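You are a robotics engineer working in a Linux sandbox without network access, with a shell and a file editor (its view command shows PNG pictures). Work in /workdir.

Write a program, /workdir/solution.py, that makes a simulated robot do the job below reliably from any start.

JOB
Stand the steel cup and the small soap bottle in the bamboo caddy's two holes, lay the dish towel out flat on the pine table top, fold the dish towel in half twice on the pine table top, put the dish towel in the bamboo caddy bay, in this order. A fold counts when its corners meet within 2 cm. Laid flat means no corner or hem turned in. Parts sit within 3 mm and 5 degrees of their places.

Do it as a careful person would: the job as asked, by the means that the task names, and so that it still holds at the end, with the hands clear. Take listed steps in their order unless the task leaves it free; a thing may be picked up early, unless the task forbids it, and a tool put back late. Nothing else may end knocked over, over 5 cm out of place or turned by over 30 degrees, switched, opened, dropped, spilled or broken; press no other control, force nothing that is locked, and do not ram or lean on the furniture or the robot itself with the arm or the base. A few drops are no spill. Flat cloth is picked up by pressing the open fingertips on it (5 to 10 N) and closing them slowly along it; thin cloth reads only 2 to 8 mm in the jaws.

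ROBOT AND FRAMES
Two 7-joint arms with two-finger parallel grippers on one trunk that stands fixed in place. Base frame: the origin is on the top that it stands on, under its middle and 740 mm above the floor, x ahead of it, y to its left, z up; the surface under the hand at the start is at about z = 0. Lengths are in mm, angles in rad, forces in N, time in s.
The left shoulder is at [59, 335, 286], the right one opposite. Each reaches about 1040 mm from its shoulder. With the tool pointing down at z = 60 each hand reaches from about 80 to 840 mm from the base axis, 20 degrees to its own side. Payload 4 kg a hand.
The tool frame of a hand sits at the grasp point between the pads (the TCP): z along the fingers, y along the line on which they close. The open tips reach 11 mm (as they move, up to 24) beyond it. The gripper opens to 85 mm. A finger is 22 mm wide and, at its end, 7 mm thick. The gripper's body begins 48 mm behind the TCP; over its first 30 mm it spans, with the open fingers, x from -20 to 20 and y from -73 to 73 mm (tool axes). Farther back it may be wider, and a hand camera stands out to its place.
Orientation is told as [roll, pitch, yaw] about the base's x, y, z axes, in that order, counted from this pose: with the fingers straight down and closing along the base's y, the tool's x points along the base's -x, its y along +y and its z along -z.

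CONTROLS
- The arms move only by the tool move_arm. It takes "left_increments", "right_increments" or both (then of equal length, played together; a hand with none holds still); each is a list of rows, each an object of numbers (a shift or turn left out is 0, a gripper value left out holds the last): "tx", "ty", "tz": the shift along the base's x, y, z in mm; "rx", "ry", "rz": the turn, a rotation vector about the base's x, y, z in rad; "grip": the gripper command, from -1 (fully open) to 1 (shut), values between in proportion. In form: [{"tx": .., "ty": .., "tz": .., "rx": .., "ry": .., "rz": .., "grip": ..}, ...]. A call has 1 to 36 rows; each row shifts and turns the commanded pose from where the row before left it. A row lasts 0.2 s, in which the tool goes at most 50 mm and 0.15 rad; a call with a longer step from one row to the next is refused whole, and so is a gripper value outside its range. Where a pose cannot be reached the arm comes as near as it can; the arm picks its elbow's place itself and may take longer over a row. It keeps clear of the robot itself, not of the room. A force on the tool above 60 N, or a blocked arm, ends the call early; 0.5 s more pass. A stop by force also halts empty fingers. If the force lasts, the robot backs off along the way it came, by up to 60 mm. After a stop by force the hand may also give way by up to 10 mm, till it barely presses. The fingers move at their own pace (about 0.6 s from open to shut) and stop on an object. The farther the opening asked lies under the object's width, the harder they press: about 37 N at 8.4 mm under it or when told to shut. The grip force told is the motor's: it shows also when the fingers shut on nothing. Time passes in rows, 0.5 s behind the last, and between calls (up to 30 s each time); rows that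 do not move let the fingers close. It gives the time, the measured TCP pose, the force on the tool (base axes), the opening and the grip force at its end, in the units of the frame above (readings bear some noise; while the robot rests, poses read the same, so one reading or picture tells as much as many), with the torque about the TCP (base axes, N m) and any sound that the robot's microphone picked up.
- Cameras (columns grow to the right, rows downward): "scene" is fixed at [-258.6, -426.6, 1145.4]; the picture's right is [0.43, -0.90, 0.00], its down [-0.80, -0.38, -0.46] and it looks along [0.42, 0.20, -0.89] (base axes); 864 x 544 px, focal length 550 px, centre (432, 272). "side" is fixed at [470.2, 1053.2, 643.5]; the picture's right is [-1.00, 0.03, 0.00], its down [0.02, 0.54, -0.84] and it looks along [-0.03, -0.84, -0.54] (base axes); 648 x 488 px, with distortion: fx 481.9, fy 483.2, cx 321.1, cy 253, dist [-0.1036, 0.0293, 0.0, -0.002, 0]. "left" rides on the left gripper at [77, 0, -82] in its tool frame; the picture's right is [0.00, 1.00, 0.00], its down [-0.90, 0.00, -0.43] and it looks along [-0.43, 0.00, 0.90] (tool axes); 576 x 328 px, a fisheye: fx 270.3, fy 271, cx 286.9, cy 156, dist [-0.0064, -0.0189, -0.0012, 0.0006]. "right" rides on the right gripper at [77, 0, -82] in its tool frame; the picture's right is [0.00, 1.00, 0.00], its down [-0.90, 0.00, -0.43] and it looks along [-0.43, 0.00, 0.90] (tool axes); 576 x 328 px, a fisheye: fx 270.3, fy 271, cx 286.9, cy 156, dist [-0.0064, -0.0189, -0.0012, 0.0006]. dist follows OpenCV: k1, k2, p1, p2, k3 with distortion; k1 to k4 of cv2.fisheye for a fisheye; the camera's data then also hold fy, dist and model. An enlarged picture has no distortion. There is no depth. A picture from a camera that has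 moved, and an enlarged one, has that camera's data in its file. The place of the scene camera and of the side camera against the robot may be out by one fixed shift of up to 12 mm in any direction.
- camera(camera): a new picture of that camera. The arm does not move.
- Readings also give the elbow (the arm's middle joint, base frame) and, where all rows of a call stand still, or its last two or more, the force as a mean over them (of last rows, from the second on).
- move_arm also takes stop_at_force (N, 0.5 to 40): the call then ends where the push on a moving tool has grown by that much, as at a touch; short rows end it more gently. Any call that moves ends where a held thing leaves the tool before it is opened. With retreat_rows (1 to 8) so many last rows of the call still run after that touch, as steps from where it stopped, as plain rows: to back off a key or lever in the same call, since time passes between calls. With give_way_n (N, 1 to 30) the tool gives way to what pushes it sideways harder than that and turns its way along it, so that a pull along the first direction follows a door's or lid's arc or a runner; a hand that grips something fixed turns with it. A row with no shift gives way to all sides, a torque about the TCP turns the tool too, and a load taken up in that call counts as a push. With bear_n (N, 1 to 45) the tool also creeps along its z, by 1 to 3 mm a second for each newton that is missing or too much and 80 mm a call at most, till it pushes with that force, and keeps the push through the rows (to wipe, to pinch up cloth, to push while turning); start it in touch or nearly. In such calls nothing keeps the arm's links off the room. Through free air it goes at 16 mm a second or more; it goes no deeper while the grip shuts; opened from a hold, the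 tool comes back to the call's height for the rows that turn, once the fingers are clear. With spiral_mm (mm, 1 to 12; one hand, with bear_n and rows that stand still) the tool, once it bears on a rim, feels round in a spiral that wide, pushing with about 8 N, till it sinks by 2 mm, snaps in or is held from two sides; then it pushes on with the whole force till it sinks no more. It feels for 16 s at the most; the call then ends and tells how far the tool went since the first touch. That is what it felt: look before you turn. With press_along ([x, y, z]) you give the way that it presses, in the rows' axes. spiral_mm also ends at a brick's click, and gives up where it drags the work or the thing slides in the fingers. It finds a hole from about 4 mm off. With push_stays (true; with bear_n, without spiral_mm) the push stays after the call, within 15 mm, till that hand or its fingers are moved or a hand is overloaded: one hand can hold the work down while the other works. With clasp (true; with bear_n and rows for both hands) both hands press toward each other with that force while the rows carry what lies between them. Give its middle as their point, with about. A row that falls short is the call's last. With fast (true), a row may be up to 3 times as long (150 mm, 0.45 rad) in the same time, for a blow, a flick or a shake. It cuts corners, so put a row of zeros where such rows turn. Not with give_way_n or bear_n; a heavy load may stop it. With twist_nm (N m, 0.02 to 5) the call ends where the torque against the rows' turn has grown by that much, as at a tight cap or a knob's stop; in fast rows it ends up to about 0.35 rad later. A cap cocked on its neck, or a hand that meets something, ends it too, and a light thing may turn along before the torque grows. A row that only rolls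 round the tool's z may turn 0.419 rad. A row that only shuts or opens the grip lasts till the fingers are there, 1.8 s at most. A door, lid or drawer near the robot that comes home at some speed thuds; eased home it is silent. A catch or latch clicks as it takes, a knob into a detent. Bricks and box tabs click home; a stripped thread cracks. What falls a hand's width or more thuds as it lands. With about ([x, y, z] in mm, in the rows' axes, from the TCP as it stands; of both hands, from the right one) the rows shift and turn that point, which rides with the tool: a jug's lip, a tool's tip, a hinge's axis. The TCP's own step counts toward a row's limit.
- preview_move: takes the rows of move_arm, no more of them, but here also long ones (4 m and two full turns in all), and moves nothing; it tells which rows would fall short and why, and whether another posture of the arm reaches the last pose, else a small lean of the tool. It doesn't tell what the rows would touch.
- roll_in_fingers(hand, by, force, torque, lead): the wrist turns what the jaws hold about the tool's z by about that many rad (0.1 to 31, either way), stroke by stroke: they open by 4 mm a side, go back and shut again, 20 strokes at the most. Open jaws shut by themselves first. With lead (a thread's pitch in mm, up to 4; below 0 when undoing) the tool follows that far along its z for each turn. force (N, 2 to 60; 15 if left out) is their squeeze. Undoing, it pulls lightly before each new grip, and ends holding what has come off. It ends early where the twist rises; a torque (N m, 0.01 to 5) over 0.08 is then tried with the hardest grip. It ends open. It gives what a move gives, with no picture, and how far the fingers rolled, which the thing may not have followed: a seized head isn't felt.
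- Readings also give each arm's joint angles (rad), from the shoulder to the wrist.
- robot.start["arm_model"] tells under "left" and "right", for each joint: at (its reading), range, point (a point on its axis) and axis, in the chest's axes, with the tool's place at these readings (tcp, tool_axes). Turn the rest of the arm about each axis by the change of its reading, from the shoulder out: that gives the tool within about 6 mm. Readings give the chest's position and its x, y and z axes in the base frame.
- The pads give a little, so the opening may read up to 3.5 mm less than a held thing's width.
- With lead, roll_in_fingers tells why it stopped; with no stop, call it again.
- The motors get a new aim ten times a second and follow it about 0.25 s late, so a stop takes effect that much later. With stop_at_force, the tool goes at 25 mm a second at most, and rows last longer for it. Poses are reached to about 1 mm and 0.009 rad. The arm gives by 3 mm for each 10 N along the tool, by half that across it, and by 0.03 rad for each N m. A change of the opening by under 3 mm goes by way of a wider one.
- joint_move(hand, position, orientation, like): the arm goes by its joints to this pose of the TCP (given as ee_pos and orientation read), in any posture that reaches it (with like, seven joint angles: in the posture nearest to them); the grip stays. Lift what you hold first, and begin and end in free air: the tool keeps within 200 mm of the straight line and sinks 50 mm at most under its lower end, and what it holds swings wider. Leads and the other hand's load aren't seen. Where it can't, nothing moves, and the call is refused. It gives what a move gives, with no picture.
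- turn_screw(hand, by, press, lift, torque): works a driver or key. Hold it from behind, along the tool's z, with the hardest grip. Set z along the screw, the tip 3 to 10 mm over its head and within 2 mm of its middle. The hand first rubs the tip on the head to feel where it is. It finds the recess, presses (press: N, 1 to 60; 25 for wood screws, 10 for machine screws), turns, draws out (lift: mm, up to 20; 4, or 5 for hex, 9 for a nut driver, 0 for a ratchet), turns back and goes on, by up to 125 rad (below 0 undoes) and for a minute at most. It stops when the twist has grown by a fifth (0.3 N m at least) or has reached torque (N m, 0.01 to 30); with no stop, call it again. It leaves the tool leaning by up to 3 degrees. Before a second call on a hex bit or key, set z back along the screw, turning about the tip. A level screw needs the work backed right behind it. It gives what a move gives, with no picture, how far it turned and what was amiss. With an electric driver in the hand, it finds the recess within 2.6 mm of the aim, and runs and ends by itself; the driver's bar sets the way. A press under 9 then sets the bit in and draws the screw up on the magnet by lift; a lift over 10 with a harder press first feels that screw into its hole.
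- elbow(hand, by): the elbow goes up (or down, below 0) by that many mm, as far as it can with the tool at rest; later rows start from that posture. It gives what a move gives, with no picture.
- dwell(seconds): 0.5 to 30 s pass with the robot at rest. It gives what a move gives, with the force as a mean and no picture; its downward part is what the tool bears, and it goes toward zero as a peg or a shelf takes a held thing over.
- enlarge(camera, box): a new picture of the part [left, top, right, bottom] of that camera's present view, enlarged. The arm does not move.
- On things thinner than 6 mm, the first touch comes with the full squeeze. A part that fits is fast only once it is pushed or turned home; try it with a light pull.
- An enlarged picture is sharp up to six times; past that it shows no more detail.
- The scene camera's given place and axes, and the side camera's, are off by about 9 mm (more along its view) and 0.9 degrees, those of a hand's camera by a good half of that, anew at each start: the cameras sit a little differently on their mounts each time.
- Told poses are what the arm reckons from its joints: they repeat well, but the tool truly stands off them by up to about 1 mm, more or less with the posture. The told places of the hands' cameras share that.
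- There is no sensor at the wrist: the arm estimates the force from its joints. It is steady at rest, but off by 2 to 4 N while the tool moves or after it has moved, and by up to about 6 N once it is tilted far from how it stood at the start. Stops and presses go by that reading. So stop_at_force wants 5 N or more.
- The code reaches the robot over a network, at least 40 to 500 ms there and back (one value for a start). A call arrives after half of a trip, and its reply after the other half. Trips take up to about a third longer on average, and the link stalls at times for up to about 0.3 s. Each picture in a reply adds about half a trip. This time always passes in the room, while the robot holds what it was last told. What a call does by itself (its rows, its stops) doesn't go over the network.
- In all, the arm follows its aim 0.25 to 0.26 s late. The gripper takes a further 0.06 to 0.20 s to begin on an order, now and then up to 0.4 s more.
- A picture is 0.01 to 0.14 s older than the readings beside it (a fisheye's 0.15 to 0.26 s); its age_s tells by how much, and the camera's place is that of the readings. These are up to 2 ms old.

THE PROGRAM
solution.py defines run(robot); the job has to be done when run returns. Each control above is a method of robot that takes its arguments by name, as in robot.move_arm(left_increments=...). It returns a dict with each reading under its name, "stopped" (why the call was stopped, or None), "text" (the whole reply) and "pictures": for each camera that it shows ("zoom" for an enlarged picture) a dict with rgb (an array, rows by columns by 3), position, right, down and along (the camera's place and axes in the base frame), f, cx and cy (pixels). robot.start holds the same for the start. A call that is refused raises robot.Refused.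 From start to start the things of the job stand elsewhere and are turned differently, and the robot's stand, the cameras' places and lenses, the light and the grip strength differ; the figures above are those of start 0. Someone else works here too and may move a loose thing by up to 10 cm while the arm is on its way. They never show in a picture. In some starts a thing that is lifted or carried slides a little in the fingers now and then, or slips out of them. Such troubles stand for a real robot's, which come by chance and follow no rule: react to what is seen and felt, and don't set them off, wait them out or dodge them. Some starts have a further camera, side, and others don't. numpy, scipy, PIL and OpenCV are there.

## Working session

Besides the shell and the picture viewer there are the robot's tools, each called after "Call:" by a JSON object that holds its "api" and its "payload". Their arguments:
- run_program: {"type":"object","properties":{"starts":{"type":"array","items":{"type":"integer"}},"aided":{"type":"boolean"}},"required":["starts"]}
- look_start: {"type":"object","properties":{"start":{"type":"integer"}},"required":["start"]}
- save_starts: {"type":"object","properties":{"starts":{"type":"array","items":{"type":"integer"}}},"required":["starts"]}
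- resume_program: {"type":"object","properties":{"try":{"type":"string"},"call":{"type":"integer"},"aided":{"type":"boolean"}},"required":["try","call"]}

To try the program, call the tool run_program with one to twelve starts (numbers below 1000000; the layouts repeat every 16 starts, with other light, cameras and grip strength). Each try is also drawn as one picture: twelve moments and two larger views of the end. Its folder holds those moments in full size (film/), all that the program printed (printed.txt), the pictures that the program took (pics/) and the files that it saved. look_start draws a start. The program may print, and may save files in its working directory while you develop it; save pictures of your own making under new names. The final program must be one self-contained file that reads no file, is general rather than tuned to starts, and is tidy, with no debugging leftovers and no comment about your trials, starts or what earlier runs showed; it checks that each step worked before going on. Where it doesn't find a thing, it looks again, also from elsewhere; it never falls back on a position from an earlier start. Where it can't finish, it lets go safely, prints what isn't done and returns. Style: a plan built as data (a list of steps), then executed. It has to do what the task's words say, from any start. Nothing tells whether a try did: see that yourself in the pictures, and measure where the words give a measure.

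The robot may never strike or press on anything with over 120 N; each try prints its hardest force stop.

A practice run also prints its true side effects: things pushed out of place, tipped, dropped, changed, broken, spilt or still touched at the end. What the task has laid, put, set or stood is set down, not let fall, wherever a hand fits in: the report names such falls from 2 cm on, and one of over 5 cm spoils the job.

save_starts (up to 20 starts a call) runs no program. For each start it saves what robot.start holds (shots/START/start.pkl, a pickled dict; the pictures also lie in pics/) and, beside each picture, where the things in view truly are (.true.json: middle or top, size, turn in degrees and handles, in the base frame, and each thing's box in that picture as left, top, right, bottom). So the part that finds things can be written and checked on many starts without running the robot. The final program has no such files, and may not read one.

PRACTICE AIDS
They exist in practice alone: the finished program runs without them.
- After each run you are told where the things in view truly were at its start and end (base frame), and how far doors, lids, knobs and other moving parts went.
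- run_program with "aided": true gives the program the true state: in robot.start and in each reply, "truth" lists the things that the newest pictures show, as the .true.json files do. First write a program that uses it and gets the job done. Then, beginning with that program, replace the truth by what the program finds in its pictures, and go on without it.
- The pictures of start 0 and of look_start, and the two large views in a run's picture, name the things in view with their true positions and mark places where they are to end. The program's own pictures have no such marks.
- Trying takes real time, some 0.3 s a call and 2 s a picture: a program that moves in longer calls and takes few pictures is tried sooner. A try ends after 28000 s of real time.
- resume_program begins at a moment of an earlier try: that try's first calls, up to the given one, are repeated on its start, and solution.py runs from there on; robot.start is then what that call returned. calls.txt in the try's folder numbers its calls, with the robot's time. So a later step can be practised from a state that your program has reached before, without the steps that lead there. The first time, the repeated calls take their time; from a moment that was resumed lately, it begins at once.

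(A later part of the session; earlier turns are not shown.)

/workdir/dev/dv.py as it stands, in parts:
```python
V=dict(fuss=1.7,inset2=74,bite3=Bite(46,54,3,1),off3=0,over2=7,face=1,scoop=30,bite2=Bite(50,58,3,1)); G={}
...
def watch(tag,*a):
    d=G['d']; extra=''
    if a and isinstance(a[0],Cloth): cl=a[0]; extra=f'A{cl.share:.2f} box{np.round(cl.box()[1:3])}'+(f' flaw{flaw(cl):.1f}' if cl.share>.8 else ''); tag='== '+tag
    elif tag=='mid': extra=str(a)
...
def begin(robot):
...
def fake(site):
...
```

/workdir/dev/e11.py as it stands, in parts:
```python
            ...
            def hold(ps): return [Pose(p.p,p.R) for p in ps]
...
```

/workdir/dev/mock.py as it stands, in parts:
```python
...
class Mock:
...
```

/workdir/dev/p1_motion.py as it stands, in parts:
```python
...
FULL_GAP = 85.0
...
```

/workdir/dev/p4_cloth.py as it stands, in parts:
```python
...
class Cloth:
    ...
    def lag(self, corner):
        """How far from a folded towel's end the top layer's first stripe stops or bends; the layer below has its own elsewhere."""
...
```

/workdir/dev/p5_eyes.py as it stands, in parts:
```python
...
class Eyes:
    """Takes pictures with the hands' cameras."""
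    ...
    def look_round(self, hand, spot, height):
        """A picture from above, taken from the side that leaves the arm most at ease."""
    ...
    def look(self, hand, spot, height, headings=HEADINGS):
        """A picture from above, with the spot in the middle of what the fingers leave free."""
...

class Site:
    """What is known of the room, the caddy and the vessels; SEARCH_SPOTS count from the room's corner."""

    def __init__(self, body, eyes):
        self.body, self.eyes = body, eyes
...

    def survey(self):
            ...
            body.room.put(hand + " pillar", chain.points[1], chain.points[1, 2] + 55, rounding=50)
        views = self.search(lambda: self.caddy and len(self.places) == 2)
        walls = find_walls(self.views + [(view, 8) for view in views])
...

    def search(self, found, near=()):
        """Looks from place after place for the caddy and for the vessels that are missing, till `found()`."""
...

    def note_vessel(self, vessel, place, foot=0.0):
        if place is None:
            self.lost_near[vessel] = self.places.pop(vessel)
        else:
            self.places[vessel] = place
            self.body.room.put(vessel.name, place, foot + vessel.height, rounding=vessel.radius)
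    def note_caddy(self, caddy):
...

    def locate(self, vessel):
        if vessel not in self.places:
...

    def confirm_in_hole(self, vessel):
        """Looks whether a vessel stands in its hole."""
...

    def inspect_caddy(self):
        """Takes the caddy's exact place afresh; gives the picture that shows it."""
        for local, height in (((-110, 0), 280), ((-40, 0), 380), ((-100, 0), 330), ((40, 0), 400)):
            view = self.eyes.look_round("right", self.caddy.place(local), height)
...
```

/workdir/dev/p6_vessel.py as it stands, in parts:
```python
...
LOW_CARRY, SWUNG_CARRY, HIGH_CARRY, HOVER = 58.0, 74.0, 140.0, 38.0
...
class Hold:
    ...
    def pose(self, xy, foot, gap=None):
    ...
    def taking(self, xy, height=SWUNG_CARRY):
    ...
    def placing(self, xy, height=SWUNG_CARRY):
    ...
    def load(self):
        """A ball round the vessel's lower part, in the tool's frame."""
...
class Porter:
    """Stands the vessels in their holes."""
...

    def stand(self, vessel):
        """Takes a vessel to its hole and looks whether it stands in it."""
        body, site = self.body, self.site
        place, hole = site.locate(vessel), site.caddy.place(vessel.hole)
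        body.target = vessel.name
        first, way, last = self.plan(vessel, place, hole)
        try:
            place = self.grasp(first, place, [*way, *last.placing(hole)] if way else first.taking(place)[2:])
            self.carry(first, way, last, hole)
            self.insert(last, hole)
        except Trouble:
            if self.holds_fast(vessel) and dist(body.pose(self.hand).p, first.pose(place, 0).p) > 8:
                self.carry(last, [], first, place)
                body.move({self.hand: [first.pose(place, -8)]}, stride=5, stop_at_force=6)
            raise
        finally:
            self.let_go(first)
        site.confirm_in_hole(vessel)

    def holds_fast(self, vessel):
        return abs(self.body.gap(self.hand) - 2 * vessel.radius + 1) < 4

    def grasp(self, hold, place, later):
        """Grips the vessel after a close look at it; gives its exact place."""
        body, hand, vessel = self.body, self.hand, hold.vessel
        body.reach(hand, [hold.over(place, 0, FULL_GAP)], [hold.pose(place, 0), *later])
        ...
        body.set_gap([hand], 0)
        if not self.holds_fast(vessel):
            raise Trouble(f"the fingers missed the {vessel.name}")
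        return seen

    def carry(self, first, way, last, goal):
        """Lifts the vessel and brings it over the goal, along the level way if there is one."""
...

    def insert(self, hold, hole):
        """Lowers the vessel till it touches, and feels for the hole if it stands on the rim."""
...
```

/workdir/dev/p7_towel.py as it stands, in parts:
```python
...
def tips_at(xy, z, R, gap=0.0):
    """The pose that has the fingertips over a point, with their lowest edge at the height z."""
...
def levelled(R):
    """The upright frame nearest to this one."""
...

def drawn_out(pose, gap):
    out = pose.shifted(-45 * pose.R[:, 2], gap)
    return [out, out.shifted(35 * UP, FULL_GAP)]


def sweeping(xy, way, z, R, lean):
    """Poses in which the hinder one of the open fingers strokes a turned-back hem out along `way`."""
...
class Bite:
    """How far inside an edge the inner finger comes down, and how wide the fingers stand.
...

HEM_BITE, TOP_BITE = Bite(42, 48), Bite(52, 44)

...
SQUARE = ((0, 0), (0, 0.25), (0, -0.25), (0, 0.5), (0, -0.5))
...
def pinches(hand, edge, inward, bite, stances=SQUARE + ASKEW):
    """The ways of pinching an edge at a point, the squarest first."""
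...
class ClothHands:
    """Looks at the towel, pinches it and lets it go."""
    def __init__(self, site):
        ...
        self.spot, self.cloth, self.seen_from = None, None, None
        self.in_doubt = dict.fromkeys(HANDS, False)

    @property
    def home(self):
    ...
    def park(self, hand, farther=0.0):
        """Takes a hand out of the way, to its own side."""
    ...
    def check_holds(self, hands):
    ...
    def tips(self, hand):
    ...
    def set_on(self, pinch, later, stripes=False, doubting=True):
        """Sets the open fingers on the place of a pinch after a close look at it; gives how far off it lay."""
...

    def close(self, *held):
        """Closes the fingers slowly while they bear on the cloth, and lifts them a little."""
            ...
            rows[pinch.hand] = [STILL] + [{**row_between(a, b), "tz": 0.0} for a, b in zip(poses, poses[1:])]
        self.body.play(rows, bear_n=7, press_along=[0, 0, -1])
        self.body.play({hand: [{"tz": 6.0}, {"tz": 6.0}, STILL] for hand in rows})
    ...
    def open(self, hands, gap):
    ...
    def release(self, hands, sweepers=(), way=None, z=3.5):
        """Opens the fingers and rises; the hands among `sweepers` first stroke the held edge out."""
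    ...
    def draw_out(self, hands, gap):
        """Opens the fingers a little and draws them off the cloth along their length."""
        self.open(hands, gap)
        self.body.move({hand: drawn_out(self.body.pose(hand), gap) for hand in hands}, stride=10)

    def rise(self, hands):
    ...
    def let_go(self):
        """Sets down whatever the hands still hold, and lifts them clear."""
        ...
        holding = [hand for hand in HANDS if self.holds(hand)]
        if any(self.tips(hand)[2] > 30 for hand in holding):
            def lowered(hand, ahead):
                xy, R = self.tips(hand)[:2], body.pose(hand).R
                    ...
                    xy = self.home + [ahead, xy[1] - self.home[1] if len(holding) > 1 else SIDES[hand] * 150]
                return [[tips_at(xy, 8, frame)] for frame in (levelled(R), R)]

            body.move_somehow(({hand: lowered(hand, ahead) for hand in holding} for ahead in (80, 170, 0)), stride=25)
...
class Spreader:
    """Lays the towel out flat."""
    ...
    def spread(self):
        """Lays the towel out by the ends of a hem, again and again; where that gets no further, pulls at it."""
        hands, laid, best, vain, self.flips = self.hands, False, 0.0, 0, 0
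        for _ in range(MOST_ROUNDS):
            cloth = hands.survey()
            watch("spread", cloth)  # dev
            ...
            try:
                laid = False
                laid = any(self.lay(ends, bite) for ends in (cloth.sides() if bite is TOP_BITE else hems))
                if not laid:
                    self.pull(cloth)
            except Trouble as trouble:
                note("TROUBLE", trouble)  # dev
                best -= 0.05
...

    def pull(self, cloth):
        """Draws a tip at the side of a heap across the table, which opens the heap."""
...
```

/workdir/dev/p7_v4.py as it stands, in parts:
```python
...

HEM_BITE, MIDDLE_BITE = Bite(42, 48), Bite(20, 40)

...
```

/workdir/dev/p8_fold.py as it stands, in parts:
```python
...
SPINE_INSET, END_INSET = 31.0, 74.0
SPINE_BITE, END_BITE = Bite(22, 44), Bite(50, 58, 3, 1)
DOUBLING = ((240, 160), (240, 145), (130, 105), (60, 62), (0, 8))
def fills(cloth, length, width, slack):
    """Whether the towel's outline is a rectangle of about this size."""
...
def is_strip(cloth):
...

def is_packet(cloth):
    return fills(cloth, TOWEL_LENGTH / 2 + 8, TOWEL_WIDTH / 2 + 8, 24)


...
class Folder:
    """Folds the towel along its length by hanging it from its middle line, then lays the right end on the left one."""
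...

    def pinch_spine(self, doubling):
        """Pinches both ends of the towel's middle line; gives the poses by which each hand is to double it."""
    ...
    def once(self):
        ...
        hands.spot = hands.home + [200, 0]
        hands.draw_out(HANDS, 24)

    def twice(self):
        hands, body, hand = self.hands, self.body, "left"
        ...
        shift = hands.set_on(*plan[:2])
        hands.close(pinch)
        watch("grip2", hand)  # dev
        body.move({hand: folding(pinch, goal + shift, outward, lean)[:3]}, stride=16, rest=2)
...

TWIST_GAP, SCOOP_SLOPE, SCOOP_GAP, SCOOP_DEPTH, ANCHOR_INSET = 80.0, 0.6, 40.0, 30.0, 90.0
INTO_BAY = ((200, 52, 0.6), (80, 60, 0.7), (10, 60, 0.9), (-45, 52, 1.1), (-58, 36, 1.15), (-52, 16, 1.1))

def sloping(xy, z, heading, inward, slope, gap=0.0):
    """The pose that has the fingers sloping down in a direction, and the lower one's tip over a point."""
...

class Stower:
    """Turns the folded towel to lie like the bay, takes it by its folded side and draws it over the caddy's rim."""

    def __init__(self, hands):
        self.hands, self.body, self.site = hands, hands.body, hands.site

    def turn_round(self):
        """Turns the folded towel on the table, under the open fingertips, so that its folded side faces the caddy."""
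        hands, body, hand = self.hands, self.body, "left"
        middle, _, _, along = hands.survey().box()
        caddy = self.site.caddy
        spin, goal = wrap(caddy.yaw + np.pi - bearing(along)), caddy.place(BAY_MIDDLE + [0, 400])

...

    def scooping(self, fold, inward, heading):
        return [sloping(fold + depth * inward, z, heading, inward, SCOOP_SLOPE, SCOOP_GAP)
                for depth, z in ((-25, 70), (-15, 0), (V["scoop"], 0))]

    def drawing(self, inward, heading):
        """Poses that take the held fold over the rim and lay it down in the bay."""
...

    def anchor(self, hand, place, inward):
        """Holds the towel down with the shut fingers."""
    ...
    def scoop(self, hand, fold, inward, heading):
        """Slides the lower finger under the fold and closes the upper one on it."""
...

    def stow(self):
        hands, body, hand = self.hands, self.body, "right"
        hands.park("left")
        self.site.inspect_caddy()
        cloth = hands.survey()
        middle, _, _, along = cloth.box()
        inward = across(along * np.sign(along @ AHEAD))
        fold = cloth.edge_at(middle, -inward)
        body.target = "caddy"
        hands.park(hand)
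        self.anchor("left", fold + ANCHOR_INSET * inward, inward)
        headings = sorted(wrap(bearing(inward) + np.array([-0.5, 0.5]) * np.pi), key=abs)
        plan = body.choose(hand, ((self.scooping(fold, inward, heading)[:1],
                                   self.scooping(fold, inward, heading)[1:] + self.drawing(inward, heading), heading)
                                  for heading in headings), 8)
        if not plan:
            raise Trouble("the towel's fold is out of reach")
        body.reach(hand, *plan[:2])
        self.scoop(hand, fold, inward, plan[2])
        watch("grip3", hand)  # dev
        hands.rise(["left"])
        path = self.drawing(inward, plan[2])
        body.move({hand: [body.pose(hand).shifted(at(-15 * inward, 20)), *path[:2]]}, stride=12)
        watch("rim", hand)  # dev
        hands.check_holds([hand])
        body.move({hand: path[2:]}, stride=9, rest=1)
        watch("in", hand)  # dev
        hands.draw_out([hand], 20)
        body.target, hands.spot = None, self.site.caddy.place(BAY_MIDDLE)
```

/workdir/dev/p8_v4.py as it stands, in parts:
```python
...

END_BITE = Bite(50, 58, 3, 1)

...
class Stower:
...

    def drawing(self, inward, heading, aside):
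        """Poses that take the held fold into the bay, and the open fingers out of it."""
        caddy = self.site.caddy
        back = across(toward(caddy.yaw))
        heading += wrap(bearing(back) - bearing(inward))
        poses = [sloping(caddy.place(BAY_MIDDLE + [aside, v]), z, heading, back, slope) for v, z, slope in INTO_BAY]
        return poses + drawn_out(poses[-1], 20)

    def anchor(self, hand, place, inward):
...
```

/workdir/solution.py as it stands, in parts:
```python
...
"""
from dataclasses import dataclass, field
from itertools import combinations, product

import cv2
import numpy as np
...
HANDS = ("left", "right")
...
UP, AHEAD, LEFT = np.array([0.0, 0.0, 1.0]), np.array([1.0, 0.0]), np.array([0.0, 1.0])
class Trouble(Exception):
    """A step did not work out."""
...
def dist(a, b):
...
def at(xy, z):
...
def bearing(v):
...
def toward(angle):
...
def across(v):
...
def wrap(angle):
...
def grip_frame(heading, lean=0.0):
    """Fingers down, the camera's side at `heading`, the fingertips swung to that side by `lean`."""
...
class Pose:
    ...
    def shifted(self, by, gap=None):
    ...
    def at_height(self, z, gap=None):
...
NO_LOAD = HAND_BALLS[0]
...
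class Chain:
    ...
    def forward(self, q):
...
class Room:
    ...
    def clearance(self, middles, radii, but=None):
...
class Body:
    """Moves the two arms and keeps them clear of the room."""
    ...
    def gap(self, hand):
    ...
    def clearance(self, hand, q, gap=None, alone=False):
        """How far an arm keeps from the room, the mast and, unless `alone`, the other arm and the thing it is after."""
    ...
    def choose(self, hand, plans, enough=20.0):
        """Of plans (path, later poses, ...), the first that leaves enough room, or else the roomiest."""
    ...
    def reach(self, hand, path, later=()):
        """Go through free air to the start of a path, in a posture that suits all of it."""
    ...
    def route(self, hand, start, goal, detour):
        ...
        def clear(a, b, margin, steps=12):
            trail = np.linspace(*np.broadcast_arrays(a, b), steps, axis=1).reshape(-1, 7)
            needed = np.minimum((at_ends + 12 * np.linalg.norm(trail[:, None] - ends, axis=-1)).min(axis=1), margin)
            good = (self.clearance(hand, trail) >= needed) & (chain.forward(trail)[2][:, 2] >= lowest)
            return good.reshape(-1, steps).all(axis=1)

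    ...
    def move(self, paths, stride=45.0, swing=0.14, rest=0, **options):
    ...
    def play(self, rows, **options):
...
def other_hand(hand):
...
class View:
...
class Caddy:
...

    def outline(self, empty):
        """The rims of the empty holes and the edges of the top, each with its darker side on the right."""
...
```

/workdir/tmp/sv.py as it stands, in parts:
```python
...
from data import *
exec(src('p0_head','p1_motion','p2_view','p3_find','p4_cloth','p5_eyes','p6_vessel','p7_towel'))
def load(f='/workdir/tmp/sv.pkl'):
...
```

```bash
cd /workdir; cp dev/p8_fold.py dev/p8_v8.py; cp dev/p7_towel.py dev/p7_v9.py; cp dev/p6_vessel.py dev/p6_v1.py; cp dev/p5_eyes.py dev/p5_v1.py
python - <<'E'
import re
def sub(f,a,b,n=1):
    s=open('dev/'+f+'.py').read(); assert s.count(a)>=1,(f,a); open('dev/'+f+'.py','w').write(s.replace(a,b,n))
sub('p0_head','from dataclasses import dataclass, field\n','from contextlib import contextmanager, suppress\nfrom dataclasses import dataclass, field\nfrom functools import partial\n')
sub('p0_head','from itertools import combinations, product\n','from itertools import combinations, product\nfrom typing import Callable\n')
sub('p1_motion','''            needed = np.minimum((at_ends + 12 * np.linalg.norm(trail[:, None] - ends, axis=-1)).min(axis=1), margin)
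            good = (self.clearance(hand, trail) >= needed) & (chain.forward(trail)[2][:, 2] >= lowest)
''','''            away = np.linalg.norm(trail[:, None] - ends, axis=-1)
            needed = np.maximum(at_ends + 12 * away, np.minimum(at_ends + 120 * away, 0)).min(axis=1)
            good = (self.clearance(hand, trail) >= np.minimum(needed, margin)) & (chain.forward(trail)[2][:, 2] >= lowest)
''')
sub('p3_find','''    def outline(self, empty):''','''    def in_bay(self, xy):
        """How far inside the bay's walls points lie."""
        axis = toward(self.yaw)
        return (BAY_HALF - np.abs((xy - self.place(BAY_MIDDLE)) @ np.array([axis, across(axis)]).T)).min(axis=-1)

    def outline(self, empty):''')
sub('p5_eyes','''            self.lost_near[vessel] = self.places.pop(vessel)
''','''            self.lost_near[vessel] = self.places.pop(vessel)
            del self.body.room.things[vessel.name]
''')
sub('p5_eyes','''    def locate(self, vessel):''','''    @contextmanager
    def caddy_open(self):
        """Lets the hands into the caddy, which otherwise counts as a solid block."""
        del self.body.room.things["caddy"]
        try:
            yield
        finally:
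            self.note_caddy(self.caddy)

    def locate(self, vessel):''')
s=open('dev/p5_eyes.py').read(); a=s.index('    def confirm_in_hole'); b=s.index('    def inspect_caddy')
s=s[:a]+'''    def stands_in_hole(self, vessel):
        """Looks whether a vessel stands in its hole, a second time if it does not seem to."""
        self.empty = [other for other in self.empty if other is not vessel]
        self.note_caddy(self.caddy)
        for looks in (CADDY_LOOKS, CADDY_LOOKS[::-1]):
            with suppress(Trouble):
                view, hole = self.inspect_caddy(looks), self.caddy.place(vessel.hole)
                seen = fit_vessel(view, vessel, hole, 9, CADDY_FLOOR)
                note("confirm", vessel.name, seen is not None and seen - hole)  # dev
                if seen is not None and dist(seen, hole) < 6:
                    return True
        self.empty.append(vessel)
        self.note_vessel(vessel, None)
        return False

'''+s[b:]
s=s.replace('def inspect_caddy(self):','def inspect_caddy(self, looks=CADDY_LOOKS):').replace('for local, height in (((-110, 0), 280), ((-40, 0), 380), ((-100, 0), 330), ((40, 0), 400)):','for local, height in looks:')
s=s.replace('\n\n\nclass Site:','\nCADDY_LOOKS = (((-110, 0), 280), ((-40, 0), 380), ((40, 0), 400), ((-130, -30), 330))\n\n\nclass Site:')
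open('dev/p5_eyes.py','w').write(s)

s=open('dev/p6_vessel.py').read(); a=s.index('    def stand(self'); b=s.index('    def grasp(')
s=s[:a]+'''    def stand(self, vessel):
        """Takes a vessel to its hole."""
        body, site = self.body, self.site
        place, hole = site.locate(vessel), site.caddy.place(vessel.hole)
        body.target = vessel.name
        first, way, last = self.plan(vessel, place, hole)
        try:
            place = self.grasp(first, place, [*way, *last.placing(hole)] if way else first.taking(place)[2:])
            self.lift(way[0].p[2] if way else vessel.grip_height + SWUNG_CARRY)
            self.check_grip(vessel)
            self.carry(way, last, hole)
            self.check_grip(vessel)
            self.insert(last, hole)
        except Trouble:
            if 6 < body.gap(self.hand) < 2 * vessel.radius + 4:
                self.put_back(first, place)
            raise
        finally:
            self.let_go(first)

    def check_grip(self, vessel):
        if abs(self.body.gap(self.hand) - 2 * vessel.radius + 1) > 4:
            raise Trouble(f"the {vessel.name} is not firmly in the fingers")

'''+s[b:]
s=s.replace('''        if not self.holds_fast(vessel):
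            raise Trouble(f"the fingers missed the {vessel.name}")
''','''        self.check_grip(vessel)
''')
a=s.index('    def carry(self'); b=s.index('    def insert(')
s=s[:a]+'''    def lift(self, z):
        self.body.move({self.hand: [self.body.pose(self.hand).at_height(z)]}, stride=20, rest=1)

    def carry(self, way, hold, goal):
        """Brings the lifted vessel over the goal, along the level way if there is one."""
        body, hand = self.body, self.hand
        if way:
            body.move({hand: way[1:]}, stride=30)
        else:
            body.chains[hand].load = hold.load()
            body.reach(hand, [hold.pose(goal, SWUNG_CARRY)], [hold.pose(goal, LOW_CARRY)])
            body.chains[hand].load = NO_LOAD
        body.move({hand: [hold.pose(goal, LOW_CARRY)]}, stride=25, rest=1)

    def put_back(self, hold, place):
        """Sets what is still in the fingers down where it came from."""
        body, hand = self.body, self.hand
        if dist(body.pose(hand).p[:2], place) > 30:
            self.lift(hold.vessel.grip_height + SWUNG_CARRY + 20)
            self.carry([], hold, place)
        body.move({hand: [body.pose(hand).at_height(hold.vessel.grip_height - 8)]}, stride=5, stop_at_force=6)

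'''+s[b:]
open('dev/p6_vessel.py','w').write(s)

sub('p7_towel','''        if any(self.tips(hand)[2] > 30 for hand in holding):
            def lowered''','''        for hand in holding:
            if self.site.caddy.in_bay(self.tips(hand)[:2]) > -40 and self.tips(hand)[2] < 90:
                body.move({hand: [body.pose(hand).shifted((90 - self.tips(hand)[2]) * UP)]}, stride=20)
        if any(self.tips(hand)[2] > 30 for hand in holding):
            def lowered''')
sub('p7_towel','''                return [[tips_at(xy, 8, frame)] for frame in (levelled(R), R)]
''','''                return [[tips_at(xy, z, frame) for z in heights] for heights in ([8], [90, 8]) for frame in (levelled(R), R)]
''')
sub('p7_towel','''        self.body.play(rows, bear_n=7,''','''        self.body.play(rows, bear_n=force,''')
sub('p7_towel','def close(self, *held):','def close(self, *held, force=7):')
sub('p7_towel','''            try:
                laid = False
                laid = any(''','''            try:
                laid = False
                if self.fetch(cloth):
                    best, vain = 0.0, 0
                    continue
                laid = any(''')
sub('p7_towel','''    def pull(self, cloth):''','''    def fetch(self, cloth):
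        """Draws the towel out of the caddy's bay by its top layer; False if it does not lie there."""
        hands, hand, grid = self.hands, "right", cloth.grid
        depth = np.minimum(ndimage.distance_transform_edt(cloth.mask, grid.step), hands.site.caddy.in_bay(grid.xy) - 30)
        if depth.max() < 12:
            return False
        place = self.body.random.choice(grid.xy[depth > 0.7 * depth.max()])

        def plans():
            for beyond, inward in product((200, 100), (LEFT, AHEAD)):
                goal = hands.home + [150, beyond]
                for pinch in pinches(hand, place, inward, MIDDLE_BITE, SQUARE):
                    marks = ((place, 60), (place + 50 * LEFT, 140), ((place + goal) / 2, 140), (goal - 40 * LEFT, 40), (goal, 8))
                    yield pinch, [tips_at(xy, z, grip_frame(pinch.heading, pinch.lean)) for xy, z in marks]

        hands.park(other_hand(hand), 170)
        with hands.site.caddy_open():
            plan = hands.plan(hand, plans())
            if not plan:
                raise Trouble("the towel in the bay is out of reach")
            note("fetch", place.round(), plan[1][-1].p.round())  # dev
            hands.set_on(*plan, doubting=False)
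            hands.close(plan[0])
            self.body.move({hand: plan[1]}, stride=25)
        hands.spot = hands.tips(hand)[:2] - 150 * LEFT
        hands.release([hand])
        return True

    def pull(self, cloth):''')
sub('p7_towel','HEM_BITE, TOP_BITE = Bite(42, 48), Bite(52, 44)','HEM_BITE, TOP_BITE, MIDDLE_BITE = Bite(42, 48), Bite(52, 44), Bite(22, 44)')
sub('p7_towel','''        hands, laid, best, vain, self.flips = self.hands, False, 0.0, 0, 0
''','''        hands, laid, best, vain, self.flips = self.hands, False, 0.0, 0, 0
        hands.rounds += 1
''')
sub('p7_towel','''        self.in_doubt = dict.fromkeys(HANDS, False)
''','''        self.in_doubt = dict.fromkeys(HANDS, False)
        self.rounds = 0
''')

s=open('dev/p8_fold.py').read()
s=s.replace('SPINE_BITE, END_BITE = Bite(22, 44), Bite(50, 58, 3, 1)','END_BITE = Bite(50, 58, 3, 1)').replace('SPINE_BITE','MIDDLE_BITE')
s=s.replace('''def is_packet(cloth):
    return fills(cloth, TOWEL_LENGTH / 2 + 8, TOWEL_WIDTH / 2 + 8, 24)
''','''def strip_misfit(cloth):
    """How far the corners of the towel folded once are from meeting; below 1 they do."""
    if not is_strip(cloth):
        return np.inf
    return max(*(cloth.lag(corner) / 13.5 for corner in cloth.sides()[0]), (cloth.box()[2] - TOWEL_WIDTH / 2 - 5) / 8)


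def packet_misfit(cloth):
    """How far the corners of the towel folded twice are from meeting; below 1 they do."""
    if not fills(cloth, TOWEL_LENGTH / 2 + 8, TOWEL_WIDTH / 2 + 8, 24):
        return np.inf
    (_, length, width, _), corner = cloth.box(), cloth.sides()[0][0]
    return max(cloth.lag(corner) / 12.5, corner.blunt / 6,
               (length - TOWEL_LENGTH / 2 - 2.5) / 6.5, (width - TOWEL_WIDTH / 2 - 5.5) / 5.5)
''')
s=s.replace('''    def pinch_spine(self''','''    def meets(self, misfit):
        """Whether the folded towel's corners meet; after some rounds, ever more of a doubt is let pass."""
        cloth = self.hands.survey()
        watch(misfit.__name__[:-7], cloth, misfit(cloth))  # dev
        on_table = self.hands.site.caddy.in_bay(cloth.outline()).max() < -20
        return on_table and misfit(cloth) < V["lax"][misfit.__name__[0]] + 0.15 * max(self.hands.rounds - 3, 0)

    def pinch_spine(self''')
s=s.replace('hands.close(pinch)\n','hands.close(pinch, force=V["bear2"])\n')
a=s.index('TWIST_GAP, SCOOP_SLOPE'); b=s.index('def sloping'); 
s=s[:a]+'SCOOP_SLOPE, SCOOP_GAP, SCOOP_DEPTH, ANCHOR_INSET, PARTING_GAP = 0.6, 40.0, 28.0, 90.0, 16.0\n\n\n'+s[b:]
a=s.index('class Stower'); b=s.index('    def scooping'); 
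s=s[:a]+'''class Stower:
    """Takes the folded towel by its last fold and draws it over the caddy's rim, so that its layers trail together."""

    def __init__(self, hands):
        self.hands, self.body, self.site = hands, hands.body, hands.site

    def lies_in_bay(self):
        cloth = self.hands.survey()
        watch("stow", cloth)  # dev
        return V["keep"] and self.site.caddy.in_bay(cloth.outline()).min() > -25

'''+s[b:]
s=s.replace('V["scoop"]','SCOOP_DEPTH')
a=s.index('    def drawing'); b=s.index('    def anchor'); 
s=s[:a]+'''    def drawing(self, inward, heading, aside):
        """Poses that take the held fold over the rim and through the bay, till the free end has dropped into it."""
        caddy = self.site.caddy
        back = across(toward(caddy.yaw))
        heading += wrap(bearing(back) - bearing(inward))
        return [sloping(caddy.place(BAY_MIDDLE + [aside, v]), z, heading, back, slope) for v, z, slope in V["into"]]

'''+s[b:]
a=s.index('    def stow')
s=s[:a]+'''    def stow(self):
        hands, body, hand = self.hands, self.body, "right"
        hands.park("left")
        self.site.inspect_caddy()
        cloth = hands.survey()
        middle, _, _, outward = cloth.box()
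        fold, inward = cloth.edge_at(middle, outward), -outward

        def plans():
            headings = sorted(wrap(bearing(inward) + np.array([-0.5, 0.5]) * np.pi), key=abs)
            for heading, aside in product(headings, (0, 18, 32, -18)):
                (over, *under), path = self.scooping(fold, inward, heading), self.drawing(inward, heading, aside)
                yield [over], [*under, *path, *drawn_out(path[-1], PARTING_GAP)], heading, path

        hands.park(hand)
        self.anchor("left", fold + ANCHOR_INSET * inward, inward)
        with self.site.caddy_open():
            plan = body.choose(hand, plans(), 8)
            if not plan:
                raise Trouble("the towel's fold is out of reach")
            over, later, heading, path = plan
            body.reach(hand, over, later)
            self.scoop(hand, fold, inward, heading)
            hands.rise(["left"])
            body.move({hand: [body.pose(hand).shifted(at(15 * outward, 20)), *path[:2]]}, stride=12)
            watch("rim", hand)  # dev
            hands.check_holds([hand])
            hands.spot = self.site.caddy.place(BAY_MIDDLE)
            body.move({hand: path[2:-1]}, stride=9, rest=1)
            watch("top", hand)  # dev
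            body.move({hand: path[-1:]}, stride=6, rest=1)
            watch("in", hand)  # dev
            hands.draw_out([hand], PARTING_GAP)
'''
open('dev/p8_fold.py','w').write(s)
E
cat > dev/p9_job.py <<'E'
# ---------------------------------------------------------------- the job

@dataclass
class Step:
    """`do` is to bring about what `done` then looks for, and `undo` frees the hands if it fails.

    A step that `builds_on_last` is tried again only while the result of the one before it is still there.
    """
    name: str
    do: Callable
    done: Callable
    tries: int
    undo: Callable = None
    builds_on_last: bool = False


def make_plan(body):
    site = Site(body, Eyes(body))
    hands, porter = ClothHands(site), Porter(site)
    spreader, folder, stower = Spreader(hands), Folder(hands), Stower(hands)
    G.update(site=site, hands=hands, eyes=site.eyes)  # dev
    return [
        Step("find the caddy, the cup and the bottle", site.survey, site.knows_all, 3),
        Step("stand the cup in its hole", partial(porter.stand, CUP), partial(site.stands_in_hole, CUP), 6),
        Step("stand the bottle in its hole", partial(porter.stand, BOTTLE), partial(site.stands_in_hole, BOTTLE), 6),
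        Step("lay the towel out flat", spreader.spread, spreader.lies_flat, 12, hands.let_go),
        Step("fold the towel in half", folder.once, partial(folder.meets, strip_misfit), 16, hands.let_go, True),
        Step("fold the towel in half again", folder.twice, partial(folder.meets, packet_misfit), 16, hands.let_go, True),
        Step("put the towel in the bay", stower.stow, stower.lies_in_bay, 10, hands.let_go, True),
    ]


def worked(action):
    """Whether an action ran through and, if it is a check, found what it looked for."""
    try:
        outcome = action()
    except Trouble as trouble:
        note("TROUBLE", trouble)  # dev
        return False
    return outcome is None or bool(outcome)


def execute(plan):
    """Works through the plan; gives the steps that are left undone."""
    index = 0
    while index < len(plan) and plan[index].tries:
        step = plan[index]
        step.tries -= 1
        on_step(step)  # dev
        if not worked(step.do) and step.undo:
            worked(step.undo)
        if worked(step.done):
            index += 1
            continue
        while plan[index].builds_on_last and not worked(plan[index - 1].done):
            index -= 1
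    return plan[index:]


def run(robot):
    undone = execute(make_plan(Body(robot)))
    print("Not done: " + "; ".join(step.name for step in undone) if undone else "The job is done.")
E
python - <<'E'
s=open('/workdir/dev/p5_eyes.py').read()
s=s.replace('''        views = self.search(lambda: self.caddy and len(self.places) == 2)''','''        views = self.search(self.knows_all)''').replace('''    def search(self''','''    def knows_all(self):
        return self.caddy is not None and len(self.places) == 2

    def search(self''')
open('/workdir/dev/p5_eyes.py','w').write(s)
s=open('/workdir/dev/dv.py').read()
s=s.replace(s.split('\n')[0],"V=dict(fuss=1.7,inset2=62,over2=7,bite2=Bite(50,58,3,1),bear2=7,lax=dict(s=1,p=1),keep=True,into=None); G={}\nINTO=dict(A=((200,55,.6),(80,62,.8),(20,66,.9),(-78,58,1.05),(-70,34,1.2)),B=((200,55,.6),(80,66,.8),(20,72,.9),(-75,85,1.),(-64,26,1.25)),C=((200,55,.6),(80,60,.8),(20,60,.9),(-84,62,1.05),(-82,50,1.1))); V['into']=INTO['A']\ndef on_step(step): note('STEP',step.name,int(G['d'].t))")
s=s.replace("if cl.share>.8 else ''); tag","if cl.share>.8 else '')+''.join(f' mis{x:.2f}' for x in a[1:]); tag")
open('/workdir/dev/dv.py','w').write(s)
E
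cat > dev/b.sh <<'E'
#!/bin/bash
cd /workdir; dev/mk.sh p0_head p1_motion p2_view p3_find p4_cloth p5_eyes p6_vessel p7_towel p8_fold p9_job devlib dv "$@"
E
cat > dev/e39.py <<'E'
class Over(BaseException): pass
def on_step(step):
    d=G['d']; ch=G['ch']; note('STEP',step.name,int(d.t))
    if step.name.startswith('lay'):
        if d.t>CAP-200: raise Over
        k=ch('A','B','C'); V.update(into=INTO[k],bear2=ch(7,11),over2=ch(7,10)); note(dict(into=k,bear2=V['bear2'],over2=V['over2']))
        t=G['hands']
        if not hasattr(t,'_s'):
            t._s=t.survey
            def survey(*a):
                if d.t>CAP+60: raise Over
                return t._s(*a)
            t.survey=survey
CAP=900
def run(robot):
    d,b,site=begin(robot); V.update(keep=False,lax=dict(s=1.4,p=3.5))
    try: print([s.name for s in execute(make_plan(b))])
    except Over: note('END')
    finally: d.save()
E
cat dev/mk.sh; dev/b.sh e39; python -m pyflakes solution.py 2>/dev/null | head
cat > tmp/m13.py <<'E'
exec(open('/workdir/tmp/m9.py').read().split('for i,sg in')[0])
for i in map(int,sys.argv[1:]):
  for key in 'AB':
    m=Mock(i); d,b,site=begin(m); fake(site); t=ClothHands(site); H=t.home; Cloth=lambda *a:None; site.inspect_caddy=lambda:site.eyes.look_round('right',site.caddy.place((-110,0)),280); Eyes.picture=lambda s,h:None
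    site.empty=[]; site.note_caddy(site.caddy); P=site.caddy.place(BAY_MIDDLE); V['into']=INTO[key]
    def at_(lo,hi,ax):
        def sv():
            t.cloth=Rect(b.room,lo,hi,ax); sp=t.cloth.middle(); h="left" if sp[1]>H[1]-170 else 'right'; t.park(other_hand(h)); t.eyes.look(h,sp,410); return t.cloth
        t.survey=sv
    W=Stower(t); S=Spreader(t); print('layout',i,key,H,end=' ')
    for name,f,lo,hi,ax in (('stow',W.stow,H+[125,0],H+[275,210],0),('fetch',lambda:S.fetch(t.survey()),P-[76,95],P+[76,95],0)):
        at_(lo,hi,ax); t0=m.t; s0=m.swings; c0=time.time()
        try: r=f(); print(name,round(m.t-t0),m.swings-s0,f'cpu{time.time()-c0:.0f}',end=' | ',flush=True)
        except Trouble as e: print(name,"TROUBLE",e); break
    print()
E
(timeout 400 python tmp/m13.py 0 4 7 > tmp/o1.txt 2>&1 &) ; timeout 400 python tmp/m13.py 9 1 12 14; sleep 5; cat tmp/o1.txt
```

```text
#!/bin/bash
cd /workdir; for n in "$@"; do cat dev/$n.py; echo; done > solution.py; python3 -c "import solution" && echo built; rm -rf __pycache__
built
layout 9 A [317.   0.] 
  right merit -6 miss 0.0 room -6 at [ 376. -585.   82.] ball 7 [ 376. -739.  350.] slack 33 j6 at [ 376. -315.   73.] own 157 mast 237 other 79 q0 [ 0.6  1.   0.8  1.8 -1.6  1.5 -2.1]
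  right merit -6 miss 0.0 room -6 at [ 394. -585.   82.] ball 7 [ 394. -739.  350.] slack 23 j6 at [ 394. -315.   73.] own 154 mast 237 other 79 q0 [ 0.6  1.   0.8  1.8 -1.6  1.5 -2.1]
stow TROUBLE the towel's fold is out of reach

layout 9 B [317.   0.] 
  right merit -17 miss 0.0 room -17 at [ 376. -583.  108.] ball 7 [ 376. -750.  369.] slack 24 j6 at [ 376. -583.  108.] own 157 mast 237 other 79 q0 [ 0.6  1.   0.8  1.8 -1.6  1.5 -2.1]
  right merit -17 miss 0.0 room -17 at [ 394. -583.  108.] ball 7 [ 394. -750.  369.] slack 16 j6 at [ 394. -583.  108.] own 154 mast 237 other 79 q0 [ 0.6  1.   0.8  1.8 -1.6  1.5 -2.1]
stow TROUBLE the towel's fold is out of reach

layout 1 A [320.   0.] 
  right merit -6 miss 0.0 room -6 at [ 426. -535.   82.] ball 7 [ 426. -689.  350.] slack 39 j6 at [ 426. -265.   73.] own 128 mast 237 other 79 q0 [ 0.6  1.   0.8  1.8 -1.6  1.5 -2.1]
  right merit -6 miss 0.0 room -6 at [ 444. -535.   82.] ball 7 [ 444. -689.  350.] slack 34 j6 at [ 444. -265.   73.] own 126 mast 237 other 79 q0 [ 0.6  1.   0.8  1.8 -1.6  1.5 -2.1]
stow TROUBLE the towel's fold is out of reach

layout 1 B [320.   0.] 
  right merit -17 miss 0.0 room -17 at [ 426. -533.  108.] ball 7 [ 426. -700.  369.] slack -17 j6 at [ 426. -265.   73.] own 110 mast 229 other 79 q0 [ 0.6  1.   0.9  1.8 -1.7  1.6 -2.1]
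  right merit -17 miss 0.0 room -17 at [ 444. -533.  108.] ball 7 [ 444. -700.  369.] slack 31 j6 at [ 444. -533.  108.] own 126 mast 237 other 79 q0 [ 0.6  1.   0.8  1.8 -1.6  1.5 -2.1]
stow TROUBLE the towel's fold is out of reach

layout 12 A [320.  123.5] 
  right merit -6 miss 0.0 room -6 at [ 426. -335.   82.] ball 7 [ 426. -489.  350.] slack 179 j6 at [426. -65.  73.] own 4 mast 213 other 79 q0 [ 0.7  1.   0.6  1.7 -1.8  1.3 -2.3]
  right merit -6 miss 0.0 room -6 at [ 444. -335.   82.] ball 7 [ 444. -489.  350.] slack 179 j6 at [444. -65.  73.] own 4 mast 213 other 79 q0 [ 0.7  1.   0.6  1.7 -1.8  1.3 -2.3]
stow TROUBLE the towel's fold is out of reach

layout 12 B [320.  123.5] 
  right merit -17 miss 0.0 room -17 at [ 426. -333.  108.] ball 7 [ 426. -500.  369.] slack 179 j6 at [426. -65.  73.] own -15 mast 213 other 79 q0 [ 0.7  1.   0.6  1.7 -1.8  1.3 -2.3]
  right merit -17 miss 0.0 room -17 at [ 444. -333.  108.] ball 7 [ 444. -500.  369.] slack 179 j6 at [444. -65.  73.] own -15 mast 213 other 79 q0 [ 0.7  1.   0.6  1.7 -1.8  1.3 -2.3]
stow TROUBLE the towel's fold is out of reach

layout 14 A [320.   73.5] 
  right merit -6 miss 0.0 room -6 at [ 426. -385.   82.] ball 7 [ 426. -539.  350.] slack 38 j6 at [ 426. -115.   73.] own 9 mast 208 other 79 q0 [ 0.8  1.   0.9  1.8 -1.8  1.6  0.9]
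  right merit -6 miss 0.0 room -6 at [ 444. -385.   82.] ball 7 [ 444. -539.  350.] slack 39 j6 at [ 444. -115.   73.] own 9 mast 208 other 79 q0 [ 0.8  1.   0.9  1.8 -1.8  1.6  0.9]
stow TROUBLE the towel's fold is out of reach

layout 14 B [320.   73.5] 
  right merit -17 miss 0.0 room -17 at [ 426. -383.  108.] ball 7 [ 426. -550.  369.] slack 38 j6 at [ 426. -115.   73.] own -13 mast 208 other 79 q0 [ 0.8  1.   0.9  1.8 -1.8  1.6  0.9]
  right merit -17 miss 0.0 room -17 at [ 444. -383.  108.] ball 7 [ 444. -550.  369.] slack 39 j6 at [ 444. -115.   73.] own -13 mast 208 other 79 q0 [ 0.8  1.   0.9  1.8 -1.8  1.6  0.9]
stow TROUBLE the towel's fold is out of reach

layout 0 A [320.   23.5] 
  right merit -6 miss 0.0 room -6 at [ 426. -435.   82.] ball 7 [ 426. -589.  350.] slack 1 j6 at [ 426. -165.   73.] own 52 mast 219 other 79 q0 [ 0.7  1.1  0.9  1.8 -1.7  1.6 -2.1]
  right merit -6 miss 0.0 room -6 at [ 444. -435.   82.] ball 7 [ 444. -589.  350.] slack 1 j6 at [ 444. -165.   73.] own 51 mast 219 other 79 q0 [ 0.7  1.1  0.9  1.8 -1.7  1.6 -2.1]
stow TROUBLE the towel's fold is out of reach

layout 0 B [320.   23.5] 
  right merit -17 miss 0.0 room -17 at [ 426. -433.  108.] ball 7 [ 426. -600.  369.] slack 1 j6 at [ 426. -165.   73.] own 30 mast 219 other 79 q0 [ 0.7  1.1  0.9  1.8 -1.7  1.6 -2.1]
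  right merit -17 miss 0.0 room -17 at [ 444. -433.  108.] ball 7 [ 444. -600.  369.] slack 1 j6 at [ 444. -165.   73.] own 29 mast 219 other 79 q0 [ 0.7  1.1  0.9  1.8 -1.7  1.6 -2.1]
stow TROUBLE the towel's fold is out of reach

layout 4 A [317.  123.5] 
  right merit -6 miss 0.1 room -6 at [ 376. -335.   82.] ball 7 [ 376. -489.  350.] slack 104 j4 at [ 376. -104.   76.] own 8 mast 212 other 79 q0 [ 0.7  1.   0.6  1.7 -1.8  1.3 -2.3]
  right merit -6 miss 0.1 room -6 at [ 376. -335.   82.] ball 7 [ 376. -489.  350.] slack 104 j4 at [ 376. -104.   76.] own 8 mast 212 other 79 q0 [ 0.7  1.   0.6  1.7 -1.8  1.3  0.9]
stow TROUBLE the towel's fold is out of reach

layout 4 B [317.  123.5] 
  right merit -17 miss 0.0 room -17 at [ 376. -333.  108.] ball 7 [ 376. -500.  369.] slack 104 j4 at [ 376. -104.   78.] own -11 mast 212 other 79 q0 [ 0.7  1.   0.6  1.7 -1.8  1.3  0.9]
  right merit -17 miss 0.0 room -17 at [ 376. -333.  108.] ball 7 [ 376. -500.  369.] slack 104 j4 at [ 376. -104.   78.] own -11 mast 212 other 79 q0 [ 0.7  1.   0.6  1.7 -1.8  1.3 -2.3]
stow TROUBLE the towel's fold is out of reach

layout 7 A [267.   23.5] 
  right merit -6 miss 0.0 room -6 at [ 344. -435.   82.] ball 7 [ 344. -589.  350.] slack 28 j6 at [ 344. -165.   73.] own 71 mast 212 other 79 q0 [ 0.7  1.   0.9  2.  -1.7  1.6  1.1]
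  right merit -6 miss 0.0 room -6 at [ 344. -435.   82.] ball 7 [ 344. -589.  350.] slack 28 j6 at [ 344. -165.   73.] own 71 mast 212 other 79 q0 [ 0.7  1.   0.9  2.  -1.7  1.6 -2. ]
stow TROUBLE the towel's fold is out of reach

layout 7 B [267.   23.5] 
  right merit -17 miss 0.0 room -17 at [ 326. -433.  108.] ball 7 [ 326. -600.  369.] slack 32 j6 at [ 326. -165.   73.] own 52 mast 212 other 79 q0 [ 0.7  1.   0.9  2.  -1.7  1.6  1.1]
  right merit -17 miss 0.0 room -17 at [ 326. -433.  108.] ball 7 [ 326. -600.  369.] slack 32 j6 at [ 326. -165.   73.] own 52 mast 212 other 79 q0 [ 0.7  1.   0.9  2.  -1.7  1.6 -2. ]
stow TROUBLE the towel's fold is out of reach
```

```bash
cd /workdir; python - <<'E'
import re
s=open('/workdir/dev/dv.py').read()
s=re.sub(r"INTO=dict\(.*?\); V\['into'\]","INTO=dict(A=((200,50,.65),(80,62,.85),(20,66,1.),(-78,58,1.2),(-70,34,1.25)),B=((200,50,.65),(80,64,.85),(20,70,1.),(-72,80,1.2),(-64,26,1.25)),C=((200,50,.65),(80,60,.85),(20,60,1.),(-84,60,1.22),(-82,48,1.22))); V['into']",s)
open('/workdir/dev/dv.py','w').write(s)
E
dev/b.sh e39; (timeout 400 python tmp/m13.py 0 4 7 > tmp/o1.txt 2>&1 &) ; timeout 400 python tmp/m13.py 9 1 12 14 | cut -c1-200; sleep 5; cut -c1-200 tmp/o1.txt
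```

```text
built
layout 9 A [317.   0.] stow 81 8 cpu1 | fetch 36 2 cpu0 | 
layout 9 B [317.   0.] stow 82 8 cpu1 | fetch 36 2 cpu0 | 
layout 1 A [320.   0.] stow 73 7 cpu1 | fetch 42 4 cpu1 | 
layout 1 B [320.   0.] stow 74 7 cpu1 | fetch 42 4 cpu1 | 
layout 12 A [320.  123.5] stow 70 8 cpu1 | fetch 27 0 cpu1 | 
layout 12 B [320.  123.5] stow 73 8 cpu1 | fetch 27 0 cpu1 | 
layout 14 A [320.   73.5] stow 57 3 cpu0 | fetch 46 5 cpu1 | 
layout 14 B [320.   73.5] stow 58 3 cpu1 | fetch 46 5 cpu1 | 
layout 0 A [320.   23.5] stow 83 9 cpu1 | fetch 42 4 cpu1 | 
layout 0 B [320.   23.5] stow 83 9 cpu1 | fetch 42 4 cpu1 | 
layout 4 A [317.  123.5] 
  right merit -5 miss 0.0 room -3 at [ 394. -337.  137.] ball 3 [ 297. -192.  605.] slack 137 j4 at [ 394. -103.   74.] own -5 mast 212 other 79 q0 [ 0.7  1.   0.6  1.7 -1.8  1.3 -2.3]
  right merit -5 miss 0.0 room -3 at [ 394. -337.  137.] ball 3 [ 297. -192.  605.] slack 137 j4 at [ 394. -103.   74.] own -5 mast 212 other 79 q0 [ 0.7  1.   0.6  1.7 -1.8  1.3  0.9]
stow TROUBLE the towel's fold is out of reach

layout 4 B [317.  123.5] 
  right merit -7 miss 0.0 room -7 at [ 376. -331.  129.] ball 3 [ 289. -193.  611.] slack 103 j4 at [ 376. -103.   74.] own -4 mast 212 other 79 q0 [ 0.7  1.   0.6  1.7 -1.8  1.3 -2.3]
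  right merit -7 miss 0.0 room -7 at [ 376. -331.  129.] ball 3 [ 289. -193.  611.] slack 103 j4 at [ 376. -103.   74.] own -4 mast 212 other 79 q0 [ 0.7  1.   0.6  1.7 -1.8  1.3  0.9]
stow TROUBLE the towel's fold is out of reach

layout 7 A [267.   23.5] stow 79 9 cpu1 | fetch 53 7 cpu3 | 
layout 7 B [267.   23.5] stow 79 9 cpu1 | fetch 49 6 cpu4 | 
```

```bash
cd /workdir; python - <<'E'
def sub(f,a,b,n=1):
    s=open('dev/'+f+'.py').read(); assert s.count(a)>=1,(f,a); open('dev/'+f+'.py','w').write(s.replace(a,b,n))
sub('p7_towel','''def drawn_out(pose, gap):
    out = pose.shifted(-45 * pose.R[:, 2], gap)
    return [out, out.shifted(35 * UP, FULL_GAP)]


''','''def drawn_out(pose, gap):
    return pose.shifted(-45 * pose.R[:, 2], gap)


''')
sub('p7_towel','''        self.body.move({hand: drawn_out(self.body.pose(hand), gap) for hand in hands}, stride=10)''','''        self.body.move({hand: [drawn_out(self.body.pose(hand), gap)] for hand in hands}, stride=10)''')
sub('p8_fold','''        hands.draw_out(HANDS, 24)
''','''        hands.draw_out(HANDS, 24)
        hands.rise(HANDS)
''')
sub('p8_fold','*path, *drawn_out(path[-1], PARTING_GAP)]','*path, drawn_out(path[-1], PARTING_GAP)]')
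sub('p8_fold','(0, 18, 32, -18)','(0, 18, -18, 32, -32)')
E
sed -i "s/for key in 'AB'/for key in 'ABC'/" tmp/m13.py; dev/b.sh e39; (timeout 400 python tmp/m13.py 4 > tmp/o1.txt 2>&1 &) ; timeout 400 python tmp/m13.py 12 9| cut -c1-200; sleep 3; cut -c1-200 tmp/o1.txt
```

```text
built
layout 12 A [320.  123.5] stow 69 8 cpu1 | fetch 45 5 cpu1 | 
layout 12 B [320.  123.5] stow 73 8 cpu1 | fetch 45 5 cpu1 | 
layout 12 C [320.  123.5] stow 69 8 cpu1 | fetch 45 5 cpu1 | 
layout 9 A [317.   0.] stow 80 8 cpu1 | fetch 36 2 cpu0 | 
layout 9 B [317.   0.] stow 81 8 cpu1 | fetch 36 2 cpu0 | 
layout 9 C [317.   0.] stow 80 8 cpu1 | fetch 32 1 cpu0 | 
layout 4 A [317.  123.5] stow 102 14 cpu2 | fetch 63 9 cpu2 | 
layout 4 B [317.  123.5] stow 104 14 cpu2 | fetch 45 5 cpu1 | 
layout 4 C [317.  123.5] stow 101 14 cpu2 | fetch 45 5 cpu2 | 
```

```bash
cd /workdir; python - <<'E'
def sub(f,a,b,n=1):
    s=open('dev/'+f+'.py').read(); assert s.count(a)>=1,(f,a); open('dev/'+f+'.py','w').write(s.replace(a,b,n))
sub('p9_job','''        if not worked(step.do) and step.undo:
            worked(step.undo)
        if worked(step.done):
            index += 1
            continue
''','''        if not worked(step.do):
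            worked(step.undo)
        elif worked(step.done):
            index += 1
            continue
''')
sub('p9_job','    undo: Callable = None\n','    undo: Callable = lambda: None\n')
E
dev/b.sh e39
```

```text
built
```

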